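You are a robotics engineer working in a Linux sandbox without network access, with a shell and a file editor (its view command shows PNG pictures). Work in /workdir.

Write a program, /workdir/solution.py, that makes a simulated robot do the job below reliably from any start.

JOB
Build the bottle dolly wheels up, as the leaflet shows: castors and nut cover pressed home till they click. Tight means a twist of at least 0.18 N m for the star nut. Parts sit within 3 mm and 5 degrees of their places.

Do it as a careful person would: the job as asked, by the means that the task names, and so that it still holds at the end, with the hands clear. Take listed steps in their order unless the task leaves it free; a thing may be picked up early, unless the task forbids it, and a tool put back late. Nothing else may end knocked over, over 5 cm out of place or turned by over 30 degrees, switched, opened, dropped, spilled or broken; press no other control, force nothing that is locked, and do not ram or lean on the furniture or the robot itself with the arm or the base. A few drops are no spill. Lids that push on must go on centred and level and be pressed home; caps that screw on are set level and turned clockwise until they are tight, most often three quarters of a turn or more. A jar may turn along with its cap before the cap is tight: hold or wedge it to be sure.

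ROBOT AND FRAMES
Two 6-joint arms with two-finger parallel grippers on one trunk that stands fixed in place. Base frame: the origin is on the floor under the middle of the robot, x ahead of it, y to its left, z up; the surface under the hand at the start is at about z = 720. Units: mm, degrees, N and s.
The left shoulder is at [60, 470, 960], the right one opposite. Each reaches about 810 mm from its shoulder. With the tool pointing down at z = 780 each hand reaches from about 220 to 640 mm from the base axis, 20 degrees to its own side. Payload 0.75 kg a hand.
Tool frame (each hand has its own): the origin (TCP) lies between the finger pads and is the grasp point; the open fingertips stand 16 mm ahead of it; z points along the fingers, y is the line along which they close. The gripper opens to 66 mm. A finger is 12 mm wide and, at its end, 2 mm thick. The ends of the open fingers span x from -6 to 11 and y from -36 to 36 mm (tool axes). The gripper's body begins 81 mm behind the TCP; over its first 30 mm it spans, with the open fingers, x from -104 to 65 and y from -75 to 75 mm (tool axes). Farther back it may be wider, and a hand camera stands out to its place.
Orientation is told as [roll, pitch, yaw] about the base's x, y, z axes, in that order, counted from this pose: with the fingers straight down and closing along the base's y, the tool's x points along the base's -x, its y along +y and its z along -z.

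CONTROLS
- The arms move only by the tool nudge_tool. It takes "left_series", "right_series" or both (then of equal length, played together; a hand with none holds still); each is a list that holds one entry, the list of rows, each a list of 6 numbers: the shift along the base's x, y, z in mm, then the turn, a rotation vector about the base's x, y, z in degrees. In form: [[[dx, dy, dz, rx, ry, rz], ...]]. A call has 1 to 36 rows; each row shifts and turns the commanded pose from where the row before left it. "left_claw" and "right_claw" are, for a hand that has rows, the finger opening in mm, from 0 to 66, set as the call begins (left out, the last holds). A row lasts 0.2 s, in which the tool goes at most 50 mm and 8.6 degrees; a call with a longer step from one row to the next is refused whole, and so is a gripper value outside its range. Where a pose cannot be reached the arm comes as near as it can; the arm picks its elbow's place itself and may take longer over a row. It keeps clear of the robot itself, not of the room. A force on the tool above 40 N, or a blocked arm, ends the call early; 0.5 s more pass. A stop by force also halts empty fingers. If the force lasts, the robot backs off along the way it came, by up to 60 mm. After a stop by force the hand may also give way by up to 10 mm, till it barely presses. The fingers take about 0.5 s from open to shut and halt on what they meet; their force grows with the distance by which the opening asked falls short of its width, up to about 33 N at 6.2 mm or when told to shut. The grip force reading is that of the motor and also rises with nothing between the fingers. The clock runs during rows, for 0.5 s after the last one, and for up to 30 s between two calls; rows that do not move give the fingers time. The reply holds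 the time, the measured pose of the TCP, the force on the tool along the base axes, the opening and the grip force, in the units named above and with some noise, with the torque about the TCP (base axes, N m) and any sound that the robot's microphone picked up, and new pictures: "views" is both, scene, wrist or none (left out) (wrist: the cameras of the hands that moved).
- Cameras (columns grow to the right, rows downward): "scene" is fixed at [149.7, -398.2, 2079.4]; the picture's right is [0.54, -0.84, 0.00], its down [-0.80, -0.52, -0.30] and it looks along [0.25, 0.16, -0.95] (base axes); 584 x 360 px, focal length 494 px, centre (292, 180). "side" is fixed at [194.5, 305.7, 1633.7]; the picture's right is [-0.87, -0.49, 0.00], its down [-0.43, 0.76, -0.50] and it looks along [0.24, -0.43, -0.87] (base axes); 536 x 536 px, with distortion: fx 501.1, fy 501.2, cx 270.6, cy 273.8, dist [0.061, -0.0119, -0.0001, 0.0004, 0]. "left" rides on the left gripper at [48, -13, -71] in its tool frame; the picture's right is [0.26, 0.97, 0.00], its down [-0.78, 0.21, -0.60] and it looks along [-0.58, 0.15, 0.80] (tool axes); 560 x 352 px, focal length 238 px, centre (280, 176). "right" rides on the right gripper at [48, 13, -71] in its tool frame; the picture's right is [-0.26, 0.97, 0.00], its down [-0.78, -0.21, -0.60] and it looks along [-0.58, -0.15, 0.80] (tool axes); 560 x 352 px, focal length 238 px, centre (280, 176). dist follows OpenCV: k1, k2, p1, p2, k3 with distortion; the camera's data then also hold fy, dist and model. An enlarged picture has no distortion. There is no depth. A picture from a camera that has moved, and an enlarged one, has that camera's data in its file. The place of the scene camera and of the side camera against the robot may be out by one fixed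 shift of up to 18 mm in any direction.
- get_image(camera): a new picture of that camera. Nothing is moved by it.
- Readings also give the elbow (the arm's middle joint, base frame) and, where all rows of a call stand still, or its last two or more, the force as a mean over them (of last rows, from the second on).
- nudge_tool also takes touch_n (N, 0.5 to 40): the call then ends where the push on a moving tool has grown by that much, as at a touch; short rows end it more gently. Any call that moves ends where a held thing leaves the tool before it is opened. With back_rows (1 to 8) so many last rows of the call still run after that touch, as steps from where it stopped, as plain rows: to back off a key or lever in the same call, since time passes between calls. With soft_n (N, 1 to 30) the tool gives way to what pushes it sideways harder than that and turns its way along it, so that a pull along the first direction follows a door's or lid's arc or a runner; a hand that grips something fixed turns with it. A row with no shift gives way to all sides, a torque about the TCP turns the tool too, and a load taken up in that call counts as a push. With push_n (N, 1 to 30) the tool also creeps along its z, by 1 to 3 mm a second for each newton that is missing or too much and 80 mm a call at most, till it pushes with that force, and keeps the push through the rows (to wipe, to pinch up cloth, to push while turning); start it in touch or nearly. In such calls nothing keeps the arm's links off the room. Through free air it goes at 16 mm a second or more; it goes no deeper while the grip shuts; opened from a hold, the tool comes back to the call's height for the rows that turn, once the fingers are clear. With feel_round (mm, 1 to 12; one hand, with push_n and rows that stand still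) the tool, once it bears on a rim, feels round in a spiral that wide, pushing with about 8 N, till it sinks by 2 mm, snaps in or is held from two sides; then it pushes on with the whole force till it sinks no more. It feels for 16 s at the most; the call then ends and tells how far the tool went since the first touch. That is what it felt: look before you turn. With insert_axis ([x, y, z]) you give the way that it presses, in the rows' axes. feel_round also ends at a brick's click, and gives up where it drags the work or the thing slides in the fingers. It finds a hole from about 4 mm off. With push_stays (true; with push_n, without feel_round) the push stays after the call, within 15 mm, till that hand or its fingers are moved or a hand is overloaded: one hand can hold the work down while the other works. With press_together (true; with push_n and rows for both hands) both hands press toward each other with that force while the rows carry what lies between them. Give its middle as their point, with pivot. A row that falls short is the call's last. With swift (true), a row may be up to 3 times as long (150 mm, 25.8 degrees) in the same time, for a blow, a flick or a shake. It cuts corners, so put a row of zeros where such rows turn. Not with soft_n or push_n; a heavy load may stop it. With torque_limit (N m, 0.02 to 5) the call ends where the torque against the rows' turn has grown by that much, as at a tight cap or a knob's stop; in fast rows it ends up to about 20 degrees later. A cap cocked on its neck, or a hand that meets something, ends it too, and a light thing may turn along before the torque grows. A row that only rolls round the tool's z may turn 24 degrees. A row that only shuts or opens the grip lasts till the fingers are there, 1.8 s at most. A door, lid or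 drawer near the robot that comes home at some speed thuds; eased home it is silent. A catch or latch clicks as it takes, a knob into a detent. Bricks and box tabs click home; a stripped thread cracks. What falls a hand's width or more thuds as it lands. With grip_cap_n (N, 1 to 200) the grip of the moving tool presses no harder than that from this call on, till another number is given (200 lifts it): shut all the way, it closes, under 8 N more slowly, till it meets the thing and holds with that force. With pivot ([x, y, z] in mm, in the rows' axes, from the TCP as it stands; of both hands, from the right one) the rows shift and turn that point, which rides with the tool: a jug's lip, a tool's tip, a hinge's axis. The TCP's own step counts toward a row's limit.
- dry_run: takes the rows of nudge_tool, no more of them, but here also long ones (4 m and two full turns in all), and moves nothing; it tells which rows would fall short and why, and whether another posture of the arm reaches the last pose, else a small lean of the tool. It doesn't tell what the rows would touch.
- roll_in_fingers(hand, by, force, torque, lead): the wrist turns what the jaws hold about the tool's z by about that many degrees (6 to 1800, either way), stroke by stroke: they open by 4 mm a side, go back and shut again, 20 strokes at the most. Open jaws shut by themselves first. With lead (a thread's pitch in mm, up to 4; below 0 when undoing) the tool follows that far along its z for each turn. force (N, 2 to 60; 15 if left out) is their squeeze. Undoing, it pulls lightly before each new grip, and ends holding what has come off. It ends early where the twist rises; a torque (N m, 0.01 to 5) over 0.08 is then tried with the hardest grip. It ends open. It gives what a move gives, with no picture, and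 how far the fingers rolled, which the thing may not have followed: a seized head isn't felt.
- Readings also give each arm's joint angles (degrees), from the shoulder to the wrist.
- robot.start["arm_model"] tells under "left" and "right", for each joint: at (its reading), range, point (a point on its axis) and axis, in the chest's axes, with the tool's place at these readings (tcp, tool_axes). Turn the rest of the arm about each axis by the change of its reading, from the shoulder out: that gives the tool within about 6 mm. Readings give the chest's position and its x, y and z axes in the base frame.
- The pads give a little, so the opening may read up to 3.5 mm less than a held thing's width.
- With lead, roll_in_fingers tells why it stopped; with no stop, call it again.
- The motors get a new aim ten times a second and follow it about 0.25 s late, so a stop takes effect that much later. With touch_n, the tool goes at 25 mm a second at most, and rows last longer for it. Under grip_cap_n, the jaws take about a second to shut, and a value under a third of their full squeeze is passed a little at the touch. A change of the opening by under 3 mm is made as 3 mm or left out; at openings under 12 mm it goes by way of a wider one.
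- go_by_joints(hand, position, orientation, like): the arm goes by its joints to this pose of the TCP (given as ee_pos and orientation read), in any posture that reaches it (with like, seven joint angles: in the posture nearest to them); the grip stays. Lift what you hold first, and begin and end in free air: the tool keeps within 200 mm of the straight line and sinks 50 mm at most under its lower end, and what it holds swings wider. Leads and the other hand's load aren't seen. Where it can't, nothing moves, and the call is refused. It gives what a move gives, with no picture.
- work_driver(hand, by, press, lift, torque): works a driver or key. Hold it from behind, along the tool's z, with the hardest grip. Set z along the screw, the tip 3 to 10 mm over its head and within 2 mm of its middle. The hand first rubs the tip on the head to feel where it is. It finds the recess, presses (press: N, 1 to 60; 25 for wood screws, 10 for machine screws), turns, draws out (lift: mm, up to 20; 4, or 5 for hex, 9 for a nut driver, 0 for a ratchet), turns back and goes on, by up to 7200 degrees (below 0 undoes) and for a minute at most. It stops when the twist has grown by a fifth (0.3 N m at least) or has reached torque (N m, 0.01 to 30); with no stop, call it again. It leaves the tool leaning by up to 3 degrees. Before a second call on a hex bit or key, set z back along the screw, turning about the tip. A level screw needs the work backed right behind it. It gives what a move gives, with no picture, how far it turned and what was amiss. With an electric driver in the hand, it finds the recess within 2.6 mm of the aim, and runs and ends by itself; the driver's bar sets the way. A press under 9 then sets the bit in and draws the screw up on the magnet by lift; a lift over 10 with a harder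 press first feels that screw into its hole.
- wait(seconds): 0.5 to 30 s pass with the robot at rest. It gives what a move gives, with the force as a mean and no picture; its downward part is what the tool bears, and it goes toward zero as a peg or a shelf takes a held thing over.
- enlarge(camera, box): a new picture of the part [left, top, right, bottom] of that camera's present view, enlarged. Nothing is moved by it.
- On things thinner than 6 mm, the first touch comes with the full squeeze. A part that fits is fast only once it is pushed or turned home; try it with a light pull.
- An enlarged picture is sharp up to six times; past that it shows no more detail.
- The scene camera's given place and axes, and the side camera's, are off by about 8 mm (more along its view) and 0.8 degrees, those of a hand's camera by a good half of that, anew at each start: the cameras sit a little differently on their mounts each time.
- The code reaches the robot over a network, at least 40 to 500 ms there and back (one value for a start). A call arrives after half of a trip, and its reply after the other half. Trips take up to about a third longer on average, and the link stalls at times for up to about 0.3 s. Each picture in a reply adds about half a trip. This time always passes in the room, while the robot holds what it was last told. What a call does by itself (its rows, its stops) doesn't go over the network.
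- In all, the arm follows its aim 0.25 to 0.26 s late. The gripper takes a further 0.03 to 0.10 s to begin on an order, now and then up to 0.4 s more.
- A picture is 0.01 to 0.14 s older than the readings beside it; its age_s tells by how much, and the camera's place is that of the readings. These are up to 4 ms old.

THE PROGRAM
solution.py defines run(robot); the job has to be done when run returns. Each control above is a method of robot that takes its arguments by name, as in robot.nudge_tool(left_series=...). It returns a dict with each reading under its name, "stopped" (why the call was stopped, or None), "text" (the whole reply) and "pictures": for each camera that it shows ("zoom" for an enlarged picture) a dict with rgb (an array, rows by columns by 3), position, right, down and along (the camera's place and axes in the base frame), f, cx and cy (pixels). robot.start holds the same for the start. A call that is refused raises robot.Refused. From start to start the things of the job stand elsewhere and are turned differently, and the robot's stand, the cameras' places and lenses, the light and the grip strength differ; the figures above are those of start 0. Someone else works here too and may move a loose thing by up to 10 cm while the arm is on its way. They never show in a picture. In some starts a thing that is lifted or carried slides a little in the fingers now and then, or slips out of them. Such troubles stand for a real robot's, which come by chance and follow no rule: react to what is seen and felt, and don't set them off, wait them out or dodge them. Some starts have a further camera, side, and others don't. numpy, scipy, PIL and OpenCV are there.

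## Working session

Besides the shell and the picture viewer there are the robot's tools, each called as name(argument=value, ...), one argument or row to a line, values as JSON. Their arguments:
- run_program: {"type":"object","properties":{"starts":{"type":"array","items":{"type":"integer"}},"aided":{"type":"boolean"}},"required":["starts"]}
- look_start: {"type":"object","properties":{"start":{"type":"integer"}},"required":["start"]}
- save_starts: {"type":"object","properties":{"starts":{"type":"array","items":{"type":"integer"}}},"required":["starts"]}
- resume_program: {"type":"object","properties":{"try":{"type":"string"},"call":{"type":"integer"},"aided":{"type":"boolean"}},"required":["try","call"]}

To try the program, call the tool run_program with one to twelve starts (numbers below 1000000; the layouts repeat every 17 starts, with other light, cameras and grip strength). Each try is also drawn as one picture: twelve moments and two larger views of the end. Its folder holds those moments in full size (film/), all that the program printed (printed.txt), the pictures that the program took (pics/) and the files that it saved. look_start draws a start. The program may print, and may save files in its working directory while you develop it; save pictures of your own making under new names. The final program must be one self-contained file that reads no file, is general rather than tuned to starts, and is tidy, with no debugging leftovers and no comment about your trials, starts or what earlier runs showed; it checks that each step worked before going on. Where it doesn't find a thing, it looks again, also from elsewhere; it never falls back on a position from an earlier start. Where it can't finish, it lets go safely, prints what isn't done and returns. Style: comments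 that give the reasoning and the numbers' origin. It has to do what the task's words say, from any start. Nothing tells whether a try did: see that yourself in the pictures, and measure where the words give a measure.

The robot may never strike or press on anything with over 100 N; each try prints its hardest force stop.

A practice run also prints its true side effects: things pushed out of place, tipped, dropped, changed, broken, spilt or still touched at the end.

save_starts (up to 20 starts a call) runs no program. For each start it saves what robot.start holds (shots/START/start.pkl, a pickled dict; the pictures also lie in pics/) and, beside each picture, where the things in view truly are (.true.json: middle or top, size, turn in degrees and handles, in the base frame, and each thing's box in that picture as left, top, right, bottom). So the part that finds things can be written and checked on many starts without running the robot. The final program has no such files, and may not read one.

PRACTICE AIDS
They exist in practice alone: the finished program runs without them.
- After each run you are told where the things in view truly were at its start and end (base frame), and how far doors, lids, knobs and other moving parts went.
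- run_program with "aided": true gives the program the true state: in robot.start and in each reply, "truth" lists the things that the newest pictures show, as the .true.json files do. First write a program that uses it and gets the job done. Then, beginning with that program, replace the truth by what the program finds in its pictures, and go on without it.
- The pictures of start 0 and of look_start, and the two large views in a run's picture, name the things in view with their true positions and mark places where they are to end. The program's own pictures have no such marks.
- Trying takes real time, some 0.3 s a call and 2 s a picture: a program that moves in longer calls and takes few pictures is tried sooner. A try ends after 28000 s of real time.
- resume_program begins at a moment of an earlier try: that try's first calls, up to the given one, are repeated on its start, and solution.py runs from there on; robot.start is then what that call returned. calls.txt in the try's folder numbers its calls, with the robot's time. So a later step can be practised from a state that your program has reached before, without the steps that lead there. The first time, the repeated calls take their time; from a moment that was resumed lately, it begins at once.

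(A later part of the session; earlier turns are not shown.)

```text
    ~~~~~~~~~~^^^^^^^^^^^^^^^^^^^^^^^^^^^^^^^^^^^^^^^^^^^^^^^^^^^^^^^^^^^^^^^^^^^^^^^^^^^^^^^^^^
  File "solution.py", line 2395, in g
    L('>',n,*[x.side if isinstance(x,Hand) else x.name if isinstance(x,Kind) else x.kind.name for x in a if isinstance(x,(Hand,Thing,Seat,Kind))]); r=f(self,*a,**k)
                                                                                                                                                      ~^^^^^^^^^^^^^
  File "solution.py", line 1587, in grasp
    if not self.inspect(hand, thing):
           ~~~~~~~~~~~~^^^^^^^^^^^^^
  File "solution.py", line 1239, in inspect
    self.locate_neighbours(hand, thing, (thing.centre - before) * [1, 1, 0])
    ~~~~~~~~~~~~~~~~~~~~~~^^^^^^^^^^^^^^^^^^^^^^^^^^^^^^^^^^^^^^^^^^^^^^^^^^
  File "solution.py", line 1227, in locate_neighbours
    guesses = [other.at_rest] + [shifted(other.at_rest, correction)] * (2 < np.linalg.norm(correction) < 20)
                                ~~~~~~~~~~~~~~~~~~~~~~~~~~~~~~~~~~~~~^~~~~~~~~~~~~~~~~~~~~~~~~~~~~~~~~~~~~~~
TypeError: can't multiply sequence by non-int of type 'numpy.bool'

start 83: the program crashed; ended at 174 s after 105 calls; force stops 0; side effects: none; picture: runs/045_start83/film.png
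truly, at the start (base frame, mm): dolly hub middle [389.0, -139.0, 745.0], turned -81.0 degrees; dolly arm middle [339.0, 114.0, 736.0], turned -76.0 degrees; dolly arm middle [394.0, 127.0, 736.0], turned -76.0 degrees; dolly arm middle [448.0, 141.0, 736.0], turned -76.0 degrees; dolly arm middle [503.0, 154.0, 736.0], turned -76.0 degrees; dolly arm middle [557.0, 167.0, 736.0], turned -76.0 degrees; clamp plate middle [376.0, -374.0, 731.0], turned -98.0 degrees; star nut middle [328.0, -468.0, 734.0], turned -98.0 degrees; nut cover middle [396.0, -491.0, 729.0], turned -99.0 degrees; castor middle [490.0, -367.0, 755.0], turned -8.0 degrees; castor middle [482.0, -428.0, 755.0], turned -8.0 degrees; castor middle [474.0, -490.0, 755.0], turned -8.0 degrees; castor middle [556.0, -407.0, 755.0], turned -8.0 degrees; castor middle [599.0, -528.0, 742.0], turned -85.0 degrees; second castor wheel middle [489.0, -429.0, 778.0], turned to 0.0 degrees (shut 0.0, open 360.0); third castor wheel middle [481.0, -491.0, 778.0], turned to -0.0 degrees (shut 0.0, open 360.0)
truly, at the end (base frame, mm): dolly hub middle [419.0, -142.0, 745.0], turned -80.0 degrees; dolly arm middle [339.0, 114.0, 736.0], turned -76.0 degrees; dolly arm middle [394.0, 127.0, 736.0], turned -76.0 degrees; dolly arm middle [448.0, 141.0, 736.0], turned -76.0 degrees; dolly arm middle [503.0, 154.0, 736.0], turned -76.0 degrees; dolly arm middle [557.0, 167.0, 736.0], turned -76.0 degrees; clamp plate middle [376.0, -374.0, 731.0], turned -98.0 degrees; star nut middle [328.0, -468.0, 734.0], turned -98.0 degrees; nut cover middle [396.0, -491.0, 729.0], turned -99.0 degrees; castor middle [490.0, -367.0, 755.0], turned -8.0 degrees; castor middle [482.0, -428.0, 755.0], turned -8.0 degrees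; castor middle [474.0, -490.0, 755.0], turned -8.0 degrees; castor middle [556.0, -407.0, 755.0], turned -8.0 degrees; castor middle [599.0, -528.0, 742.0], turned -85.0 degrees; dolly arm tray middle [448.0, 142.0, 726.0], turned -76.0 degrees; screwdriver middle [768.0, 301.0, 733.0], turned 42.0 degrees
truly, parts that move: second castor wheel turns from 0 (shut) to 360 (open) degrees: 0 at the start, 0 to 0 on the way, 0 at the end; third castor wheel turns from 0 (shut) to 360 (open) degrees: -0 at the start, -0 to -0 on the way, -0 at the end; first castor wheel turns from 0 (shut) to 360 (open) degrees: 0 at the start, 0 to 0 on the way, 0 at the end; fourth castor wheel turns from 0 (shut) to 360 (open) degrees: 0 at the start, 0 to 0 on the way, 0 at the end
Traceback (most recent call last):
  File "solution.py", line 2418, in run
    def run(robot): _run(Spy(robot)); L('END cpu %.0f'%time.process_time())
                    ~~~~^^^^^^^^^^^^
  File "solution.py", line 2271, in run
    job.work()
    ~~~~~~~~^^
  File "solution.py", line 2252, in work
    self.persist(self.add, kind, k + 1)
    ~~~~~~~~~~~~^^^^^^^^^^^^^^^^^^^^^^^
  File "solution.py", line 2411, in _persist
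    t0=time.time(); c0=time.process_time(); n=_S['n']; _pe(self,f,*a)
                                                       ~~~^^^^^^^^^^^
  File "solution.py", line 2230, in persist
    return step(*arguments)
  File "solution.py", line 2242, in add
    steps[kind]()
    ~~~~~~~~~~~^^
  File "solution.py", line 2072, in lay_arm
    self.fetch(hand, seat, BY_SIDES)
    ~~~~~~~~~~^^^^^^^^^^^^^^^^^^^^^^
  File "solution.py", line 2053, in fetch
    self.grasp(hand, things, grips, [self.target(seat) @ pose(axes=rz(turn)) for turn in turns])
    ~~~~~~~~~~^^^^^^^^^^^^^^^^^^^^^^^^^^^^^^^^^^^^^^^^^^^^^^^^^^^^^^^^^^^^^^^^^^^^^^^^^^^^^^^^^^
  File "solution.py", line 2395, in g
    L('>',n,*[x.side if isinstance(x,Hand) else x.name if isinstance(x,Kind) else x.kind.name for x in a if isinstance(x,(Hand,Thing,Seat,Kind))]); r=f(self,*a,**k)
                                                                                                                                                      ~^^^^^^^^^^^^^
  File "solution.py", line 1587, in grasp
    if not self.inspect(hand, thing):
           ~~~~~~~~~~~~^^^^^^^^^^^^^
  File "solution.py", line 1239, in inspect
    self.locate_neighbours(hand, thing, (thing.centre - before) * [1, 1, 0])
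    ~~~~~~~~~~~~~~~~~~~~~~^^^^^^^^^^^^^^^^^^^^^^^^^^^^^^^^^^^^^^^^^^^^^^^^^^
  File "solution.py", line 1227, in locate_neighbours
    guesses = [other.at_rest] + [shifted(other.at_rest, correction)] * (2 < np.linalg.norm(correction) < 20)
                                ~~~~~~~~~~~~~~~~~~~~~~~~~~~~~~~~~~~~~^~~~~~~~~~~~~~~~~~~~~~~~~~~~~~~~~~~~~~~
TypeError: can't multiply sequence by non-int of type 'numpy.bool'

start 84: the program crashed; ended at 158 s after 110 calls; force stops 0; side effects: none; picture: runs/045_start84/film.png
truly, at the start (base frame, mm): dolly hub middle [559.0, -48.0, 745.0], turned 154.0 degrees; dolly arm middle [389.0, 227.0, 736.0], turned -91.0 degrees; dolly arm middle [444.0, 226.0, 736.0], turned -91.0 degrees; dolly arm middle [500.0, 224.0, 736.0], turned -91.0 degrees; dolly arm middle [556.0, 223.0, 736.0], turned -91.0 degrees; dolly arm middle [612.0, 222.0, 736.0], turned -91.0 degrees; clamp plate middle [453.0, -313.0, 731.0], turned 94.0 degrees; star nut middle [395.0, -423.0, 734.0], turned -90.0 degrees; nut cover middle [494.0, -416.0, 729.0], turned 82.0 degrees; castor middle [368.0, -361.0, 739.0], turned -20.0 degrees; castor middle [542.0, -362.0, 755.0], turned 0.0 degrees; castor middle [542.0, -424.0, 755.0], turned 0.0 degrees; castor middle [674.0, -306.0, 740.0], turned -59.0 degrees; castor middle [612.0, -393.0, 755.0], turned 0.0 degrees; first castor wheel middle [367.0, -384.0, 739.0], turned to 1.3 degrees (shut 0.0, open 360.0); second castor wheel middle [549.0, -362.0, 778.0], turned to -0.0 degrees (shut 0.0, open 360.0)
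truly, at the end (base frame, mm): dolly hub middle [462.0, -73.0, 745.0], turned -161.0 degrees; dolly arm middle [389.0, 227.0, 736.0], turned -91.0 degrees; dolly arm middle [444.0, 226.0, 736.0], turned -91.0 degrees; dolly arm middle [500.0, 224.0, 736.0], turned -91.0 degrees; dolly arm middle [556.0, 223.0, 736.0], turned -91.0 degrees; dolly arm middle [612.0, 222.0, 736.0], turned -91.0 degrees; clamp plate middle [453.0, -313.0, 731.0], turned 94.0 degrees; star nut middle [395.0, -423.0, 734.0], turned -90.0 degrees; nut cover middle [494.0, -416.0, 729.0], turned 82.0 degrees; castor middle [368.0, -361.0, 739.0], turned -20.0 degrees; castor middle [542.0, -362.0, 755.0], turned 0.0 degrees; castor middle [542.0, -424.0, 755.0], turned 0.0 degrees; castor middle [674.0, -306.0, 740.0], turned -59.0 degrees; castor middle [612.0, -393.0, 755.0], turned 0.0 degrees; dolly arm tray middle [501.0, 226.0, 726.0], turned -91.0 degrees; screwdriver middle [818.0, 401.0, 733.0], turned 42.0 degrees
truly, parts that move: first castor wheel turns from 0 (shut) to 360 (open) degrees: 1.3 at the start, 1.3 to 1.3 on the way, 1.3 at the end; second castor wheel turns from 0 (shut) to 360 (open) degrees: -0 at the start, -0 to -0 on the way, -0 at the end; fourth castor wheel turns from 0 (shut) to 360 (open) degrees: -14.8 at the start, -14.8 to -14.8 on the way, -14.8 at the end
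Traceback (most recent call last):
  File "solution.py", line 2418, in run
    def run(robot): _run(Spy(robot)); L('END cpu %.0f'%time.process_time())
                    ~~~~^^^^^^^^^^^^
  File "solution.py", line 2271, in run
    job.work()
    ~~~~~~~~^^
  File "solution.py", line 2252, in work
    self.persist(self.add, kind, k + 1)
    ~~~~~~~~~~~~^^^^^^^^^^^^^^^^^^^^^^^
  File "solution.py", line 2411, in _persist
    t0=time.time(); c0=time.process_time(); n=_S['n']; _pe(self,f,*a)
                                                       ~~~^^^^^^^^^^^
  File "solution.py", line 2230, in persist
    return step(*arguments)
  File "solution.py", line 2242, in add
    steps[kind]()
    ~~~~~~~~~~~^^
  File "solution.py", line 2072, in lay_arm
    self.fetch(hand, seat, BY_SIDES)
    ~~~~~~~~~~^^^^^^^^^^^^^^^^^^^^^^
  File "solution.py", line 2053, in fetch
    self.grasp(hand, things, grips, [self.target(seat) @ pose(axes=rz(turn)) for turn in turns])
    ~~~~~~~~~~^^^^^^^^^^^^^^^^^^^^^^^^^^^^^^^^^^^^^^^^^^^^^^^^^^^^^^^^^^^^^^^^^^^^^^^^^^^^^^^^^^
  File "solution.py", line 2395, in g
    L('>',n,*[x.side if isinstance(x,Hand) else x.name if isinstance(x,Kind) else x.kind.name for x in a if isinstance(x,(Hand,Thing,Seat,Kind))]); r=f(self,*a,**k)
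                                                                                                                                                      ~^^^^^^^^^^^^^
  File "solution.py", line 1587, in grasp
    if not self.inspect(hand, thing):
           ~~~~~~~~~~~~^^^^^^^^^^^^^
  File "solution.py", line 1239, in inspect
    self.locate_neighbours(hand, thing, (thing.centre - before) * [1, 1, 0])
    ~~~~~~~~~~~~~~~~~~~~~~^^^^^^^^^^^^^^^^^^^^^^^^^^^^^^^^^^^^^^^^^^^^^^^^^^
  File "solution.py", line 1227, in locate_neighbours
    guesses = [other.at_rest] + [shifted(other.at_rest, correction)] * (2 < np.linalg.norm(correction) < 20)
                                ~~~~~~~~~~~~~~~~~~~~~~~~~~~~~~~~~~~~~^~~~~~~~~~~~~~~~~~~~~~~~~~~~~~~~~~~~~~~
TypeError: can't multiply sequence by non-int of type 'numpy.bool'
```

```bash
cd /workdir; wc -l src/*.py; cat dev/hooks.py; cat dev/build.py
```

```text
   122 src/a_geom.py
   141 src/b_shape.py
   141 src/c_parts.py
   268 src/d_vision.py
   270 src/e_hand.py
   122 src/f_bench.py
   225 src/g_look.py
   117 src/h_calibrate.py
   287 src/i_handle.py
   220 src/j_dolly.py
   368 src/k_job.py
  2281 total


# ======================= dev hooks =======================
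import pickle,time,os,sys
np.set_printoptions(linewidth=200,suppress=True,precision=2)
_LOG=open('dev.log','w'); _S=dict(n=0,t=0,pic=0,truth=None,keep=[])
def L(*a): print('[%d %.0f]'%(_S['n'],_S['t']),*a,file=_LOG,flush=True)
_print=print
def P(*a): _print(*a); L(*a)
class Spy:
    def __init__(s,robot): s._r=robot; s.start=robot.start; s.Refused=robot.Refused
    def __getattr__(s,name):
        f=getattr(s._r,name)
        def g(**kw):
            r=f(**kw); _S['n']+=1; _S['t']=r.get('t',_S['t']); _S['last']=r
            _S['z']=_S.get('z',0)+(name=='enlarge')
            for l in r.get('text','').split('\n'):
                if name not in('enlarge','get_image') and not l.startswith(('left','right','t:','chest')) and l.strip(): L('TEXT',l[:200])
            if name not in('enlarge','get_image'):
                side='left' if 'left_series' in kw or kw.get('hand')=='left' else 'right'
                extra={k:v for k,v in kw.items() if not k.endswith('series')}
                rows=np.array(kw.get(side+'_series',[[[0]*6]])[0])
                L('  ',name[:5],side[0],len(rows),rows.sum(0).round(1),extra or '','->',r.get(side+'_ee_pos'),'F',r.get(side+'_wrist_force'),'M',r.get(side+'_moment'),'w',r.get(side+'_grip_width'),r.get('stopped') or '')
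            return r
        return g
def draw(pic,shape,T,col=(255,0,0),im=None):
    if im is None: im=pic.rgb.copy()
    i=shape.visible_edges(place(inv(T),pic.pose[:3,3])); Q=place(T,shape.points[i])
    for u,ok in zip(pic.project(Q),pic.shows(Q)):
        if abs(u).max()<5000 and ok: cv2.circle(im,tuple(np.round(u*16).astype(int)),9,col,-1,cv2.LINE_AA,4)
    return im
def shot(pic,shape,s,tag):
    os.makedirs('fits',exist_ok=True); _S['pic']+=1
    im=draw(pic,shape,s.pose); txt='%d %s e%.2f w%.2f c%.2f s%.2f'%(_S['n'],tag,s.edges,s.weakest,s.colour,s.seen)
    cv2.putText(im,txt,(4,22),0,0.75,(0,0,0),4);cv2.putText(im,txt,(4,22),0,0.75,(255,255,0),2)
    cv2.imwrite('fits/%03d_%s.jpg'%(_S['pic'],tag.replace(' ','_')),im[...,::-1])
    L('fit#%d'%_S['pic'],tag,'e%.2f w%.2f c%.2f s%.2f'%(s.edges,s.weakest,s.colour,s.seen),place(s.pose,shape.centre).round(1),'yaw %.1f tilt %.1f'%(heading(s.pose[:3,0]),angle_between(s.pose[:3,2],UP)),'px/mm %.1f'%pic.scale(place(s.pose,shape.centre)))
KINDS={k.name:k for k in list(globals().values()) if isinstance(k,Kind)}
def _name(shape): return next((k.name.split()[-1] for k in KINDS.values() if k.shape is shape),'dolly')
_ex=Lookout.examine
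def _examine(self,picture,shape,*a,**k):
    s=_ex(self,picture,shape,*a,**k); shot(picture,shape,s,_name(shape)); return s
Lookout.examine=_examine
_pi=Picture.__init__
def _pinit(self,data,camera,blockers=()):
    _pi(self,data,camera,blockers); self.call=_S['n']
    with open('cams.pkl','ab') as f: pickle.dump((_S['n'],_S.get('z',0),camera,[(FINGERS.index(s),w) for s,w in blockers if s in FINGERS]),f)
Picture.__init__=_pinit
_ca=Calibration.add
def _cadd(self,*a):
    _ca(self,*a)
    if len(self.reads)>=9: L('cal',self.guess,'sd',np.sqrt(np.diag(self.covariance)),'misfit %.2f'%self.misfit)
Calibration.add=_cadd
class _Pk(pickle.Pickler):
    def persistent_id(s,o):
        if isinstance(o,Spy): return 'robot'
        if isinstance(o,Kind) and o.name in KINDS: return 'K'+o.name
        if isinstance(o,Shape): return next(('S'+k.name for k in KINDS.values() if k.shape is o),None)
        if isinstance(o,type) and o.__name__ in globals() and globals()[o.__name__] is o and o.__module__==Spy.__module__: return 'C'+o.__name__
def checkpoint(job,tag):
    with open('ck_%d.pkl'%_S['n'],'wb') as f: _Pk(f).dump((job,{k:_S[k] for k in('n','t','pic')}))
    L('CHECKPOINT',tag,_S['n'])
def restore(robot,path):
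    class U(pickle.Unpickler):
        def persistent_load(s,i): return robot if i=='robot' else KINDS[i[1:]] if i[0]=='K' else KINDS[i[1:]].shape if i[0]=='S' else globals()[i[1:]]
    job,st=U(open(path,'rb')).load(); _S.update(st)
    if not hasattr(job,'lens'): job.lens=dict(robot.start['pictures']['scene']) if 'scene' in robot.start.get('pictures',{}) else pickle.load(open('/workdir/shots/%s/start.pkl'%path.split('start')[1].split('/')[0],'rb'))['pictures']['scene']
    for t in job.things+job.members: t.__dict__.setdefault('failed',[]); t.__dict__.setdefault('stray',False)
    for s in job.seats: s.__dict__.setdefault('give',0.7*(s.kind is ARM))
    for h in(job.left,job.right):
        h.calibrated=True
        if h.side+'_ee_pos' in robot.start: h.take(robot.start)
    return job
def truth(robot):
    return robot.get_image(camera='scene').get('truth') or []
_tk=Builder.track
def _track(self,hand,seat):
    global fit
    f=fit
    got=[]
    def g(view,shape,*a,**k):
        s=f(view,shape,*a,**k); got.append((view,shape,s)); return s
    fit=g
    try: r=_tk(self,hand,seat)
    finally: fit=f
    for k,(view,shape,s) in enumerate(got):
        if s is r or k==len(got)-1 and shape is not got[0][1]: shot(view,shape,s,'t_'+_name(shape)+('%d'%len(got) if len(got)>2 and s is r else ''))
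    if hand.load and hand.load.kind is seat.kind: L('mis',self.misfit(hand.load,seat))
    return r
Builder.track=_track
def tr(robot,*names):
    for t in truth(robot):
        if any(n in t['name'] for n in names): L('TRUE',*[v for k,v in t.items() if k not in('box','size')])
_se=Builder.seated
def _seated(self,thing,seat):
    r=_se(self,thing,seat); L('SEATED',thing.kind.name,r,offset(thing.pose,self.target(seat,thing.pose),thing.shape.centre)); return r
Builder.seated=_seated
_en=Builder.enter
def _enter(self,hand,seat,target,aside):
    l=self.lift; got=[]
    def lf(*a): got.append(self.misfit(hand.load,seat)); l(*a)
    self.lift=lf
    try: r=_en(self,hand,seat,target,aside)
    finally: del self.lift
    L('ENTER',seat.kind.name,aside,r,got[0] if got else self.misfit(hand.load,seat)); return r
Builder.enter=_enter
_si=Setback.__init__
def _sinit(self,*a): _si(self,*a); L('SETBACK',*a)
Setback.__init__=_sinit
def trace(cls,*names):
    for n in names:
        def w(f,n=n):
            def g(self,*a,**k):
                L('>',n,*[x.side if isinstance(x,Hand) else x.name if isinstance(x,Kind) else x.kind.name for x in a if isinstance(x,(Hand,Thing,Seat,Kind))]); r=f(self,*a,**k)
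                if isinstance(r,(bool,np.bool_)): L('<',n,r)
                return r
            return g
        setattr(cls,n,w(getattr(cls,n)))
trace(Job,'grasp','take_aim','slide','let_go','put_down','confirm','find_again','swing_dolly','bring_nearer','hand_over','bear_on','move','drag','search','withdraw')
_st=Hand.line_up
def _settle(self,tool,way,d,point=(0,0,0),*a,**k):
    r=_st(self,tool,way,d,point,*a,**k); L('lined up',offset(tool,self.tool,np.array(point,float)),'step',r); return r
Hand.line_up=_settle
_sh=Hand.shift
def _shift(self,*a,**k):
    t=self.tool; r=_sh(self,*a,**k); L('shifted',offset(self.tool,t,np.zeros(3))); return r
Hand.shift=_shift
_pe=Job.persist
def _persist(self,f,*a):
    t0=time.time(); c0=time.process_time(); n=_S['n']; _pe(self,f,*a)
    if _S['n']>n:
        name=f.__name__+' '+' '.join(x.side if isinstance(x,Hand) else x.name if isinstance(x,Kind) else str(x)[:3] for x in a)
        L('STEP',name,'%.0fs cpu %.0fs'%(time.time()-t0,time.process_time()-c0)); checkpoint(self,name)
Job.persist=_persist
def step(b,f,*a): b.persist(f,*a)
_run=run
def run(robot): _run(Spy(robot)); L('END cpu %.0f'%time.process_time())
import sys,glob
src=''.join(open(f).read() for f in sorted(glob.glob('/workdir/src/*.py')))
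for f in sys.argv[1:]: src+=open(f if '/' in f else f'/workdir/dev/{f}.py').read()
open('/workdir/solution.py','w').write(src); compile(src,'solution.py','exec'); print(src.count('\n'),'lines')
```

```bash
cd /workdir; cat src/g_look.py
```

```text
# ---------------------------------------------------------------------------------------------
# Looking for things: first with the scene camera, then closely with a hand's.
# ---------------------------------------------------------------------------------------------

# The tool's turns that are tried for a look. What lies ahead on the tool's axis shows between the
# fingertips.
VIEW_AXES = np.array([rz(yaw) @ ry(lean) @ rx(roll) @ DOWN_AXES for yaw in range(-180, 180, 15)
                      for lean in range(-48, 37, 12) for roll in range(-30, 31, 15)])
# Doubts about a pose, along and about the base's axes: of a thing that may lie anyhow, and of one
# that stands flat.
LOOSE, STANDING = np.array([10, 10, 6, 10, 10, 15.0]), np.array([10, 10, 3, 1, 1, 15.0])
# Squares (x, y, reach) that cover the table as far as the hands can get.
FIELD = [(x, y, 135) for y in (-530, -260, 10, 280) for x in (340, 610)]
# The share of a thing's edges that must be in view to find it, and to follow it from a known pose.
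LEAST_SEEN, GLIMPSE = 0.25, 0.02


def convincing(sighting, least_seen=LEAST_SEEN, bar=0.78):
    """Right fits bear out some 75 % of the edges, wrong ones 55 % at the most."""
    return sighting.edges + sighting.colour / 4 > bar and sighting.colour > 0.3 and sighting.seen > least_seen


class Lookout(Bench):
    def __init__(self, robot):
        super().__init__(robot)
        self.lens = dict(robot.start['pictures']['scene'])
        self.scene = camera_pose(self.lens)

    def overhead(self, points):
        """A picture from the scene camera, enlarged about these points."""
        data = enlarged(self.robot, 'scene', self.lens, self.scene, points)
        hands = [part for hand in (self.left, self.right) for part in hand.body(hand.q) + hand.fingers()]
        return Picture(data, self.scene, hands + [(ROBOT_DECK, pose())])

    def in_the_way(self, picture, centre, radius, subject=None):
        """The known things that may hide some of a ball from the camera, and the other hand."""
        eye = picture.pose[:3, 3]
        farther = max(self.left, self.right, key=lambda hand: np.linalg.norm((hand.tool @ hand.mount)[:3, 3] - eye))
        return [(shape, where) for shape, where in [(t.shape, t.pose) for t in self.things if t is not subject]
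                + farther.fingers() + farther.body(farther.q) + [(ROBOT_DECK, pose())]
                if np.linalg.norm(np.cross(place(where, shape.centre) - centre, unit(eye - centre))) < shape.radius + radius]

    def vacant(self, shape, where, subject=None):
        """Whether a shape could be there, without being in the table or in a known thing."""
        core = place(where, thinned(shape.skin - 2 * shape.skin_normals, 200))
        near = [t for t in self.things if t is not subject and t.kind not in (TRAY, RACK)
                and np.linalg.norm(t.centre - place(where, shape.centre)) < t.shape.radius + shape.radius]
        return (core[:, 2].min() > TABLE - 6
                and all(np.mean(t.shape.depth(place(inv(t.pose), core)) > 0) < 0.15 for t in near))

    def explained(self, picture, point):
        """Whether what the picture shows at a point is a known part, before or behind it."""
        eye = picture.pose[:3, 3]
        beyond = point + 60 * unit(point - eye)
        return any(t.shape.hides(place(inv(t.pose), eye), place(inv(t.pose), [beyond]))[0]
                   for t in self.things if t.kind not in (TRAY, RACK))

    def examine(self, picture, shape, guesses, spread, subject=None, capture=4.0, free=False, least_seen=LEAST_SEEN):
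        """The best fit from some guessed poses; with free, of those clear of all other things."""
        def best_of(starts, capture, best):
            for where in starts:
                view = picture.behind(self.in_the_way(picture, place(where, shape.centre), shape.radius, subject))
                sighting = fit(view, shape, where, spread, capture=capture)
                if (sighting.score > best.score and sighting.seen > least_seen
                        and (not free or self.vacant(shape, sighting.pose, subject))):
                    best = sighting
            return best

        found = best_of(guesses, capture, Sighting(pose()))
        if shape is CASTOR.shape and found.edges > 0.5:
            # Seen from behind, only a few close and parallel edges tell a castor's turn about its
            # axle. The fit may have caught the wrong ones, which puts it off by steps of 3 degrees.
            turns = [found.pose @ turned(pose(), (0, turn, 0), AXLE) for turn in (-7, -3.5, 3.5, 7)]
            found = best_of(turns, 0, found)
        if shape is ARM.shape and free and found.edges > 0.4:
            # Only its ends tell which way round an arm lies, and which way up.
            found = best_of([found.pose @ turned(pose(), 180 * axis, (0, 0, 16.1)) for axis in np.eye(3)], capture, found)
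        return found

    def doubt(self, picture, kind, stances):
        """The scene camera is too far off to tell a thing's height, or a slight tilt."""
        loose = kind is CASTOR or any(s[2, 2] < 0.99 for s in stances)
        distant = [1, 1, 0.1, 1, 1, 1] if loose else [1, 1, 0.1, 0.05, 0.05, 1]
        return (LOOSE if loose else STANDING) * (distant if picture.pose is self.scene else 1)

    def identify(self, picture, thing, reach, stances):
        """Searches round a thing's place for it, in all these stances."""
        shape, spread, guesses = thing.shape, self.doubt(picture, thing.kind, stances), []
        capture = [6, 6, 6, 20, 20, 20 if shape.radius < 50 else 5]  # from how far off a fit gets there
        for _, where in sweep(picture, shape, stances, thing.centre, reach, 3)[:200]:
            apart = (offset(where, guess, shape.centre) for guess in guesses)
            if (len(guesses) < 8 and all(np.linalg.norm(a / capture) > 1 for a in apart)
                    and self.vacant(shape, where, thing)):
                guesses.append(where)
        best = self.examine(picture, shape, guesses, spread, thing, free=True)
        for _ in range(3 * (spread[3] > 1)):  # a fair fit may lie beside a good one
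            if 0.42 < best.edges < 0.68:
                guesses = [moved(best.pose, np.r_[0, 0, 0, turn], shape.centre)
                           for turn in np.vstack([np.eye(3), -np.eye(3)]) * 14]
                best = max(best, self.examine(picture, shape, guesses, spread, thing, free=True),
                           key=lambda s: s.score)
        return best

    def recognise(self, picture, thing, reach, rare):
        """Rare stances come last, as some have so few edges that they fit too easily."""
        best = self.identify(picture, thing, reach, thing.kind.usual)
        if rare and thing.kind.rare and not convincing(best):
            best = max(best, self.identify(picture, thing, reach, thing.kind.rare), key=lambda s: s.score)
        return best

    def spot(self, eye, kind, square, wanted, rare=False):
        """Up to so many new things of a kind in a square (x, y, reach), in pictures from an eye.
        A wide picture only proposes places; a close picture of each decides."""
        centre, reach = np.array([*square[:2], TABLE + 20]), square[2]
        around = reach + kind.shape.radius
        picture = eye(centre + box((-around, around), (-around, around), (0,)))
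        found, tried, stances = [], [], kind.usual + kind.rare * rare
        few = stances if len(stances) < 200 else stances[:24] + stances[24::5]
        for score, where in sweep(picture, kind.shape, few, centre, reach, wanted + 3):
            thing = Thing(kind, where)
            if score < 0.4 or len(found) == wanted or len(tried) == wanted + 4:
                break
            if (thing.centre[0] > 180 and all(np.linalg.norm(thing.centre - t) > 25 for t in tried)
                    and self.vacant(kind.shape, where) and not self.explained(picture, thing.centre)):
                tried.append(thing.centre)
                sighting = self.recognise(eye(thing.surround(30)), thing, 25, rare)
                if convincing(sighting, 0.45):
                    thing.pose = sighting.pose
                    found.append(thing)
                    self.things.append(thing)
        return found

    def locate(self, hand, thing, thorough=False):
        """Corrects a thing's pose from where the hand is, and returns whether it was found. It
        is expected at its last place, but it may have turned, or someone may have moved it by up
        to 10 cm. A small share of something as big as the dolly is enough to follow it."""
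        kind, picture, guess = thing.kind, hand.picture(thing.surround(15)), thing.at_rest
        spread = LOOSE if thing.tilt > 5 or kind is CASTOR else STANDING
        least_seen = LEAST_SEEN if thing.shape.radius < 80 else 4 * GLIMPSE
        best = self.examine(picture, thing.shape, [guess], spread, thing, least_seen=least_seen)
        held = thing is self.other(hand).load
        as_it_lay = [turned(guess, turn * UP, thing.centre) for turn in ([0] if held else range(-36, 37, 6))]
        for reach, anyhow in ((20, False), (20, not held), (110, not held)):
            if convincing(best, least_seen) and not (thorough and reach == 20):
                break
            picture = picture if reach == 20 else hand.picture(thing.surround(reach))
            found = (self.recognise(picture, thing, reach, thorough and reach == 20) if anyhow
                     else self.identify(picture, thing, reach, as_it_lay))
            best = max(best, found, key=lambda s: s.score)
        if convincing(best, least_seen):
            thing.pose = kind.nearest_twin(best.pose, thing.pose)
        return convincing(best, least_seen)

    def locate_neighbours(self, hand, thing, correction):
        """Corrects the poses of what the fingers have to miss when they go for a thing. They may
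        need the same correction as the thing itself did."""
        picture = hand.picture(thing.surround(70))
        for other in self.things:
            if other is not thing and other.shape.distance(place(inv(other.pose), [thing.centre]), 70) < 70:
                tray = other.kind in (TRAY, RACK)
                guesses = [other.at_rest] + [shifted(other.at_rest, correction)] * (2 < np.linalg.norm(correction) < 20)
                spread = (4, 4, 1, 0.1, 0.1, 1) if tray else (3,) * 6
                sighting = self.examine(picture, other.shape, guesses, spread, other, least_seen=0.12 if tray else LEAST_SEEN)
                if convincing(sighting) or tray and sighting.edges > 0.5:
                    other.pose = sighting.pose

    def inspect(self, hand, thing, thorough=False):
        """Goes to look at a thing, if need be from two sides, and returns whether it was found."""
        first, before = None, thing.centre
        for _ in range(2):
            self.view(hand, thing.centre, 60 + 0.7 * thing.shape.radius, first)
            if self.locate(hand, thing, thorough):
                self.locate_neighbours(hand, thing, (thing.centre - before) * [1, 1, 0])
                return True
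            first = hand.q
        return False

    def nearer_hand(self, point):
        return self.left if point[1] > 0 and self.left.calibrated else self.right

    def search(self, kind, wanted, likely):
        """Looks for things of a kind till so many are known: in the likely squares and then all
        over the table, with the scene camera and then with the hands' cameras."""
        everywhere = sorted(FIELD, key=lambda square: np.hypot(*np.subtract(square[:2], likely[0][:2])))
        for squares, by_hand in itertools.product((likely, everywhere), (False, True)):
            for square in squares:
                missing = wanted - len(self.all(kind))
                if missing <= 0:
                    return
                hand = self.nearer_hand(square)
                if by_hand:
                    self.park(self.other(hand))
                    try:
                        self.view(hand, np.array([*square[:2], TABLE]), 300)
                    except Setback:
                        continue
                else:
                    self.park(self.left, self.right)
                self.spot(hand.picture if by_hand else self.overhead, kind, square, missing, by_hand or squares is everywhere)
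        if len(self.all(kind)) < wanted:
            raise Setback(f'a {kind.name} is nowhere in sight')

    def viewpoints(self, hand, point, back):
        """Postures for a look at a point from about back mm ahead of the fingers, the best first:
        steep, unstrained, near at hand, and with nothing in the line of sight."""
        backs = np.repeat([back, 1.5 * back, 2.2 * back], len(VIEW_AXES))
        axes = np.tile(VIEW_AXES, (3, 1, 1))
        # The free view spans 30 degrees, from along the tool's axis to the fingertips.
        aside = LENSES[hand.side][0] - np.tan(np.radians(15)) * (backs - LENSES[hand.side][2])
        tools = pose(point - backs[:, None] * axes[:, :, 2] - aside[:, None] * axes[:, :, 0], axes)
        postures, eyes = hand.joints(tools), (tools @ hand.mount)[:, :3, 3]
        costs = (hand.strain(tools) + (angle_between(eyes - point, UP) / 25) ** 2
                 + 0.4 * travel_time(postures, hand.q) + 3 * (backs / back - 1))
        for k in cheapest(costs, 300):
            if self.room(hand, postures[k], 66) >= ROOM:
                yield postures[k]

    def view(self, hand, point, back, unlike=None):
        """Takes a hand where it sees a point, from another side than from the posture unlike."""
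        for q in self.viewpoints(hand, point, back):
            if unlike is None or angle_between(*((hand.tool_at(p) @ hand.mount)[:3, 3] - point for p in (q, unlike))) > 20:
                return self.go(hand, q, 2, None if hand.load else 66)
        raise Setback(f'the {hand.side} hand cannot get a view')
```

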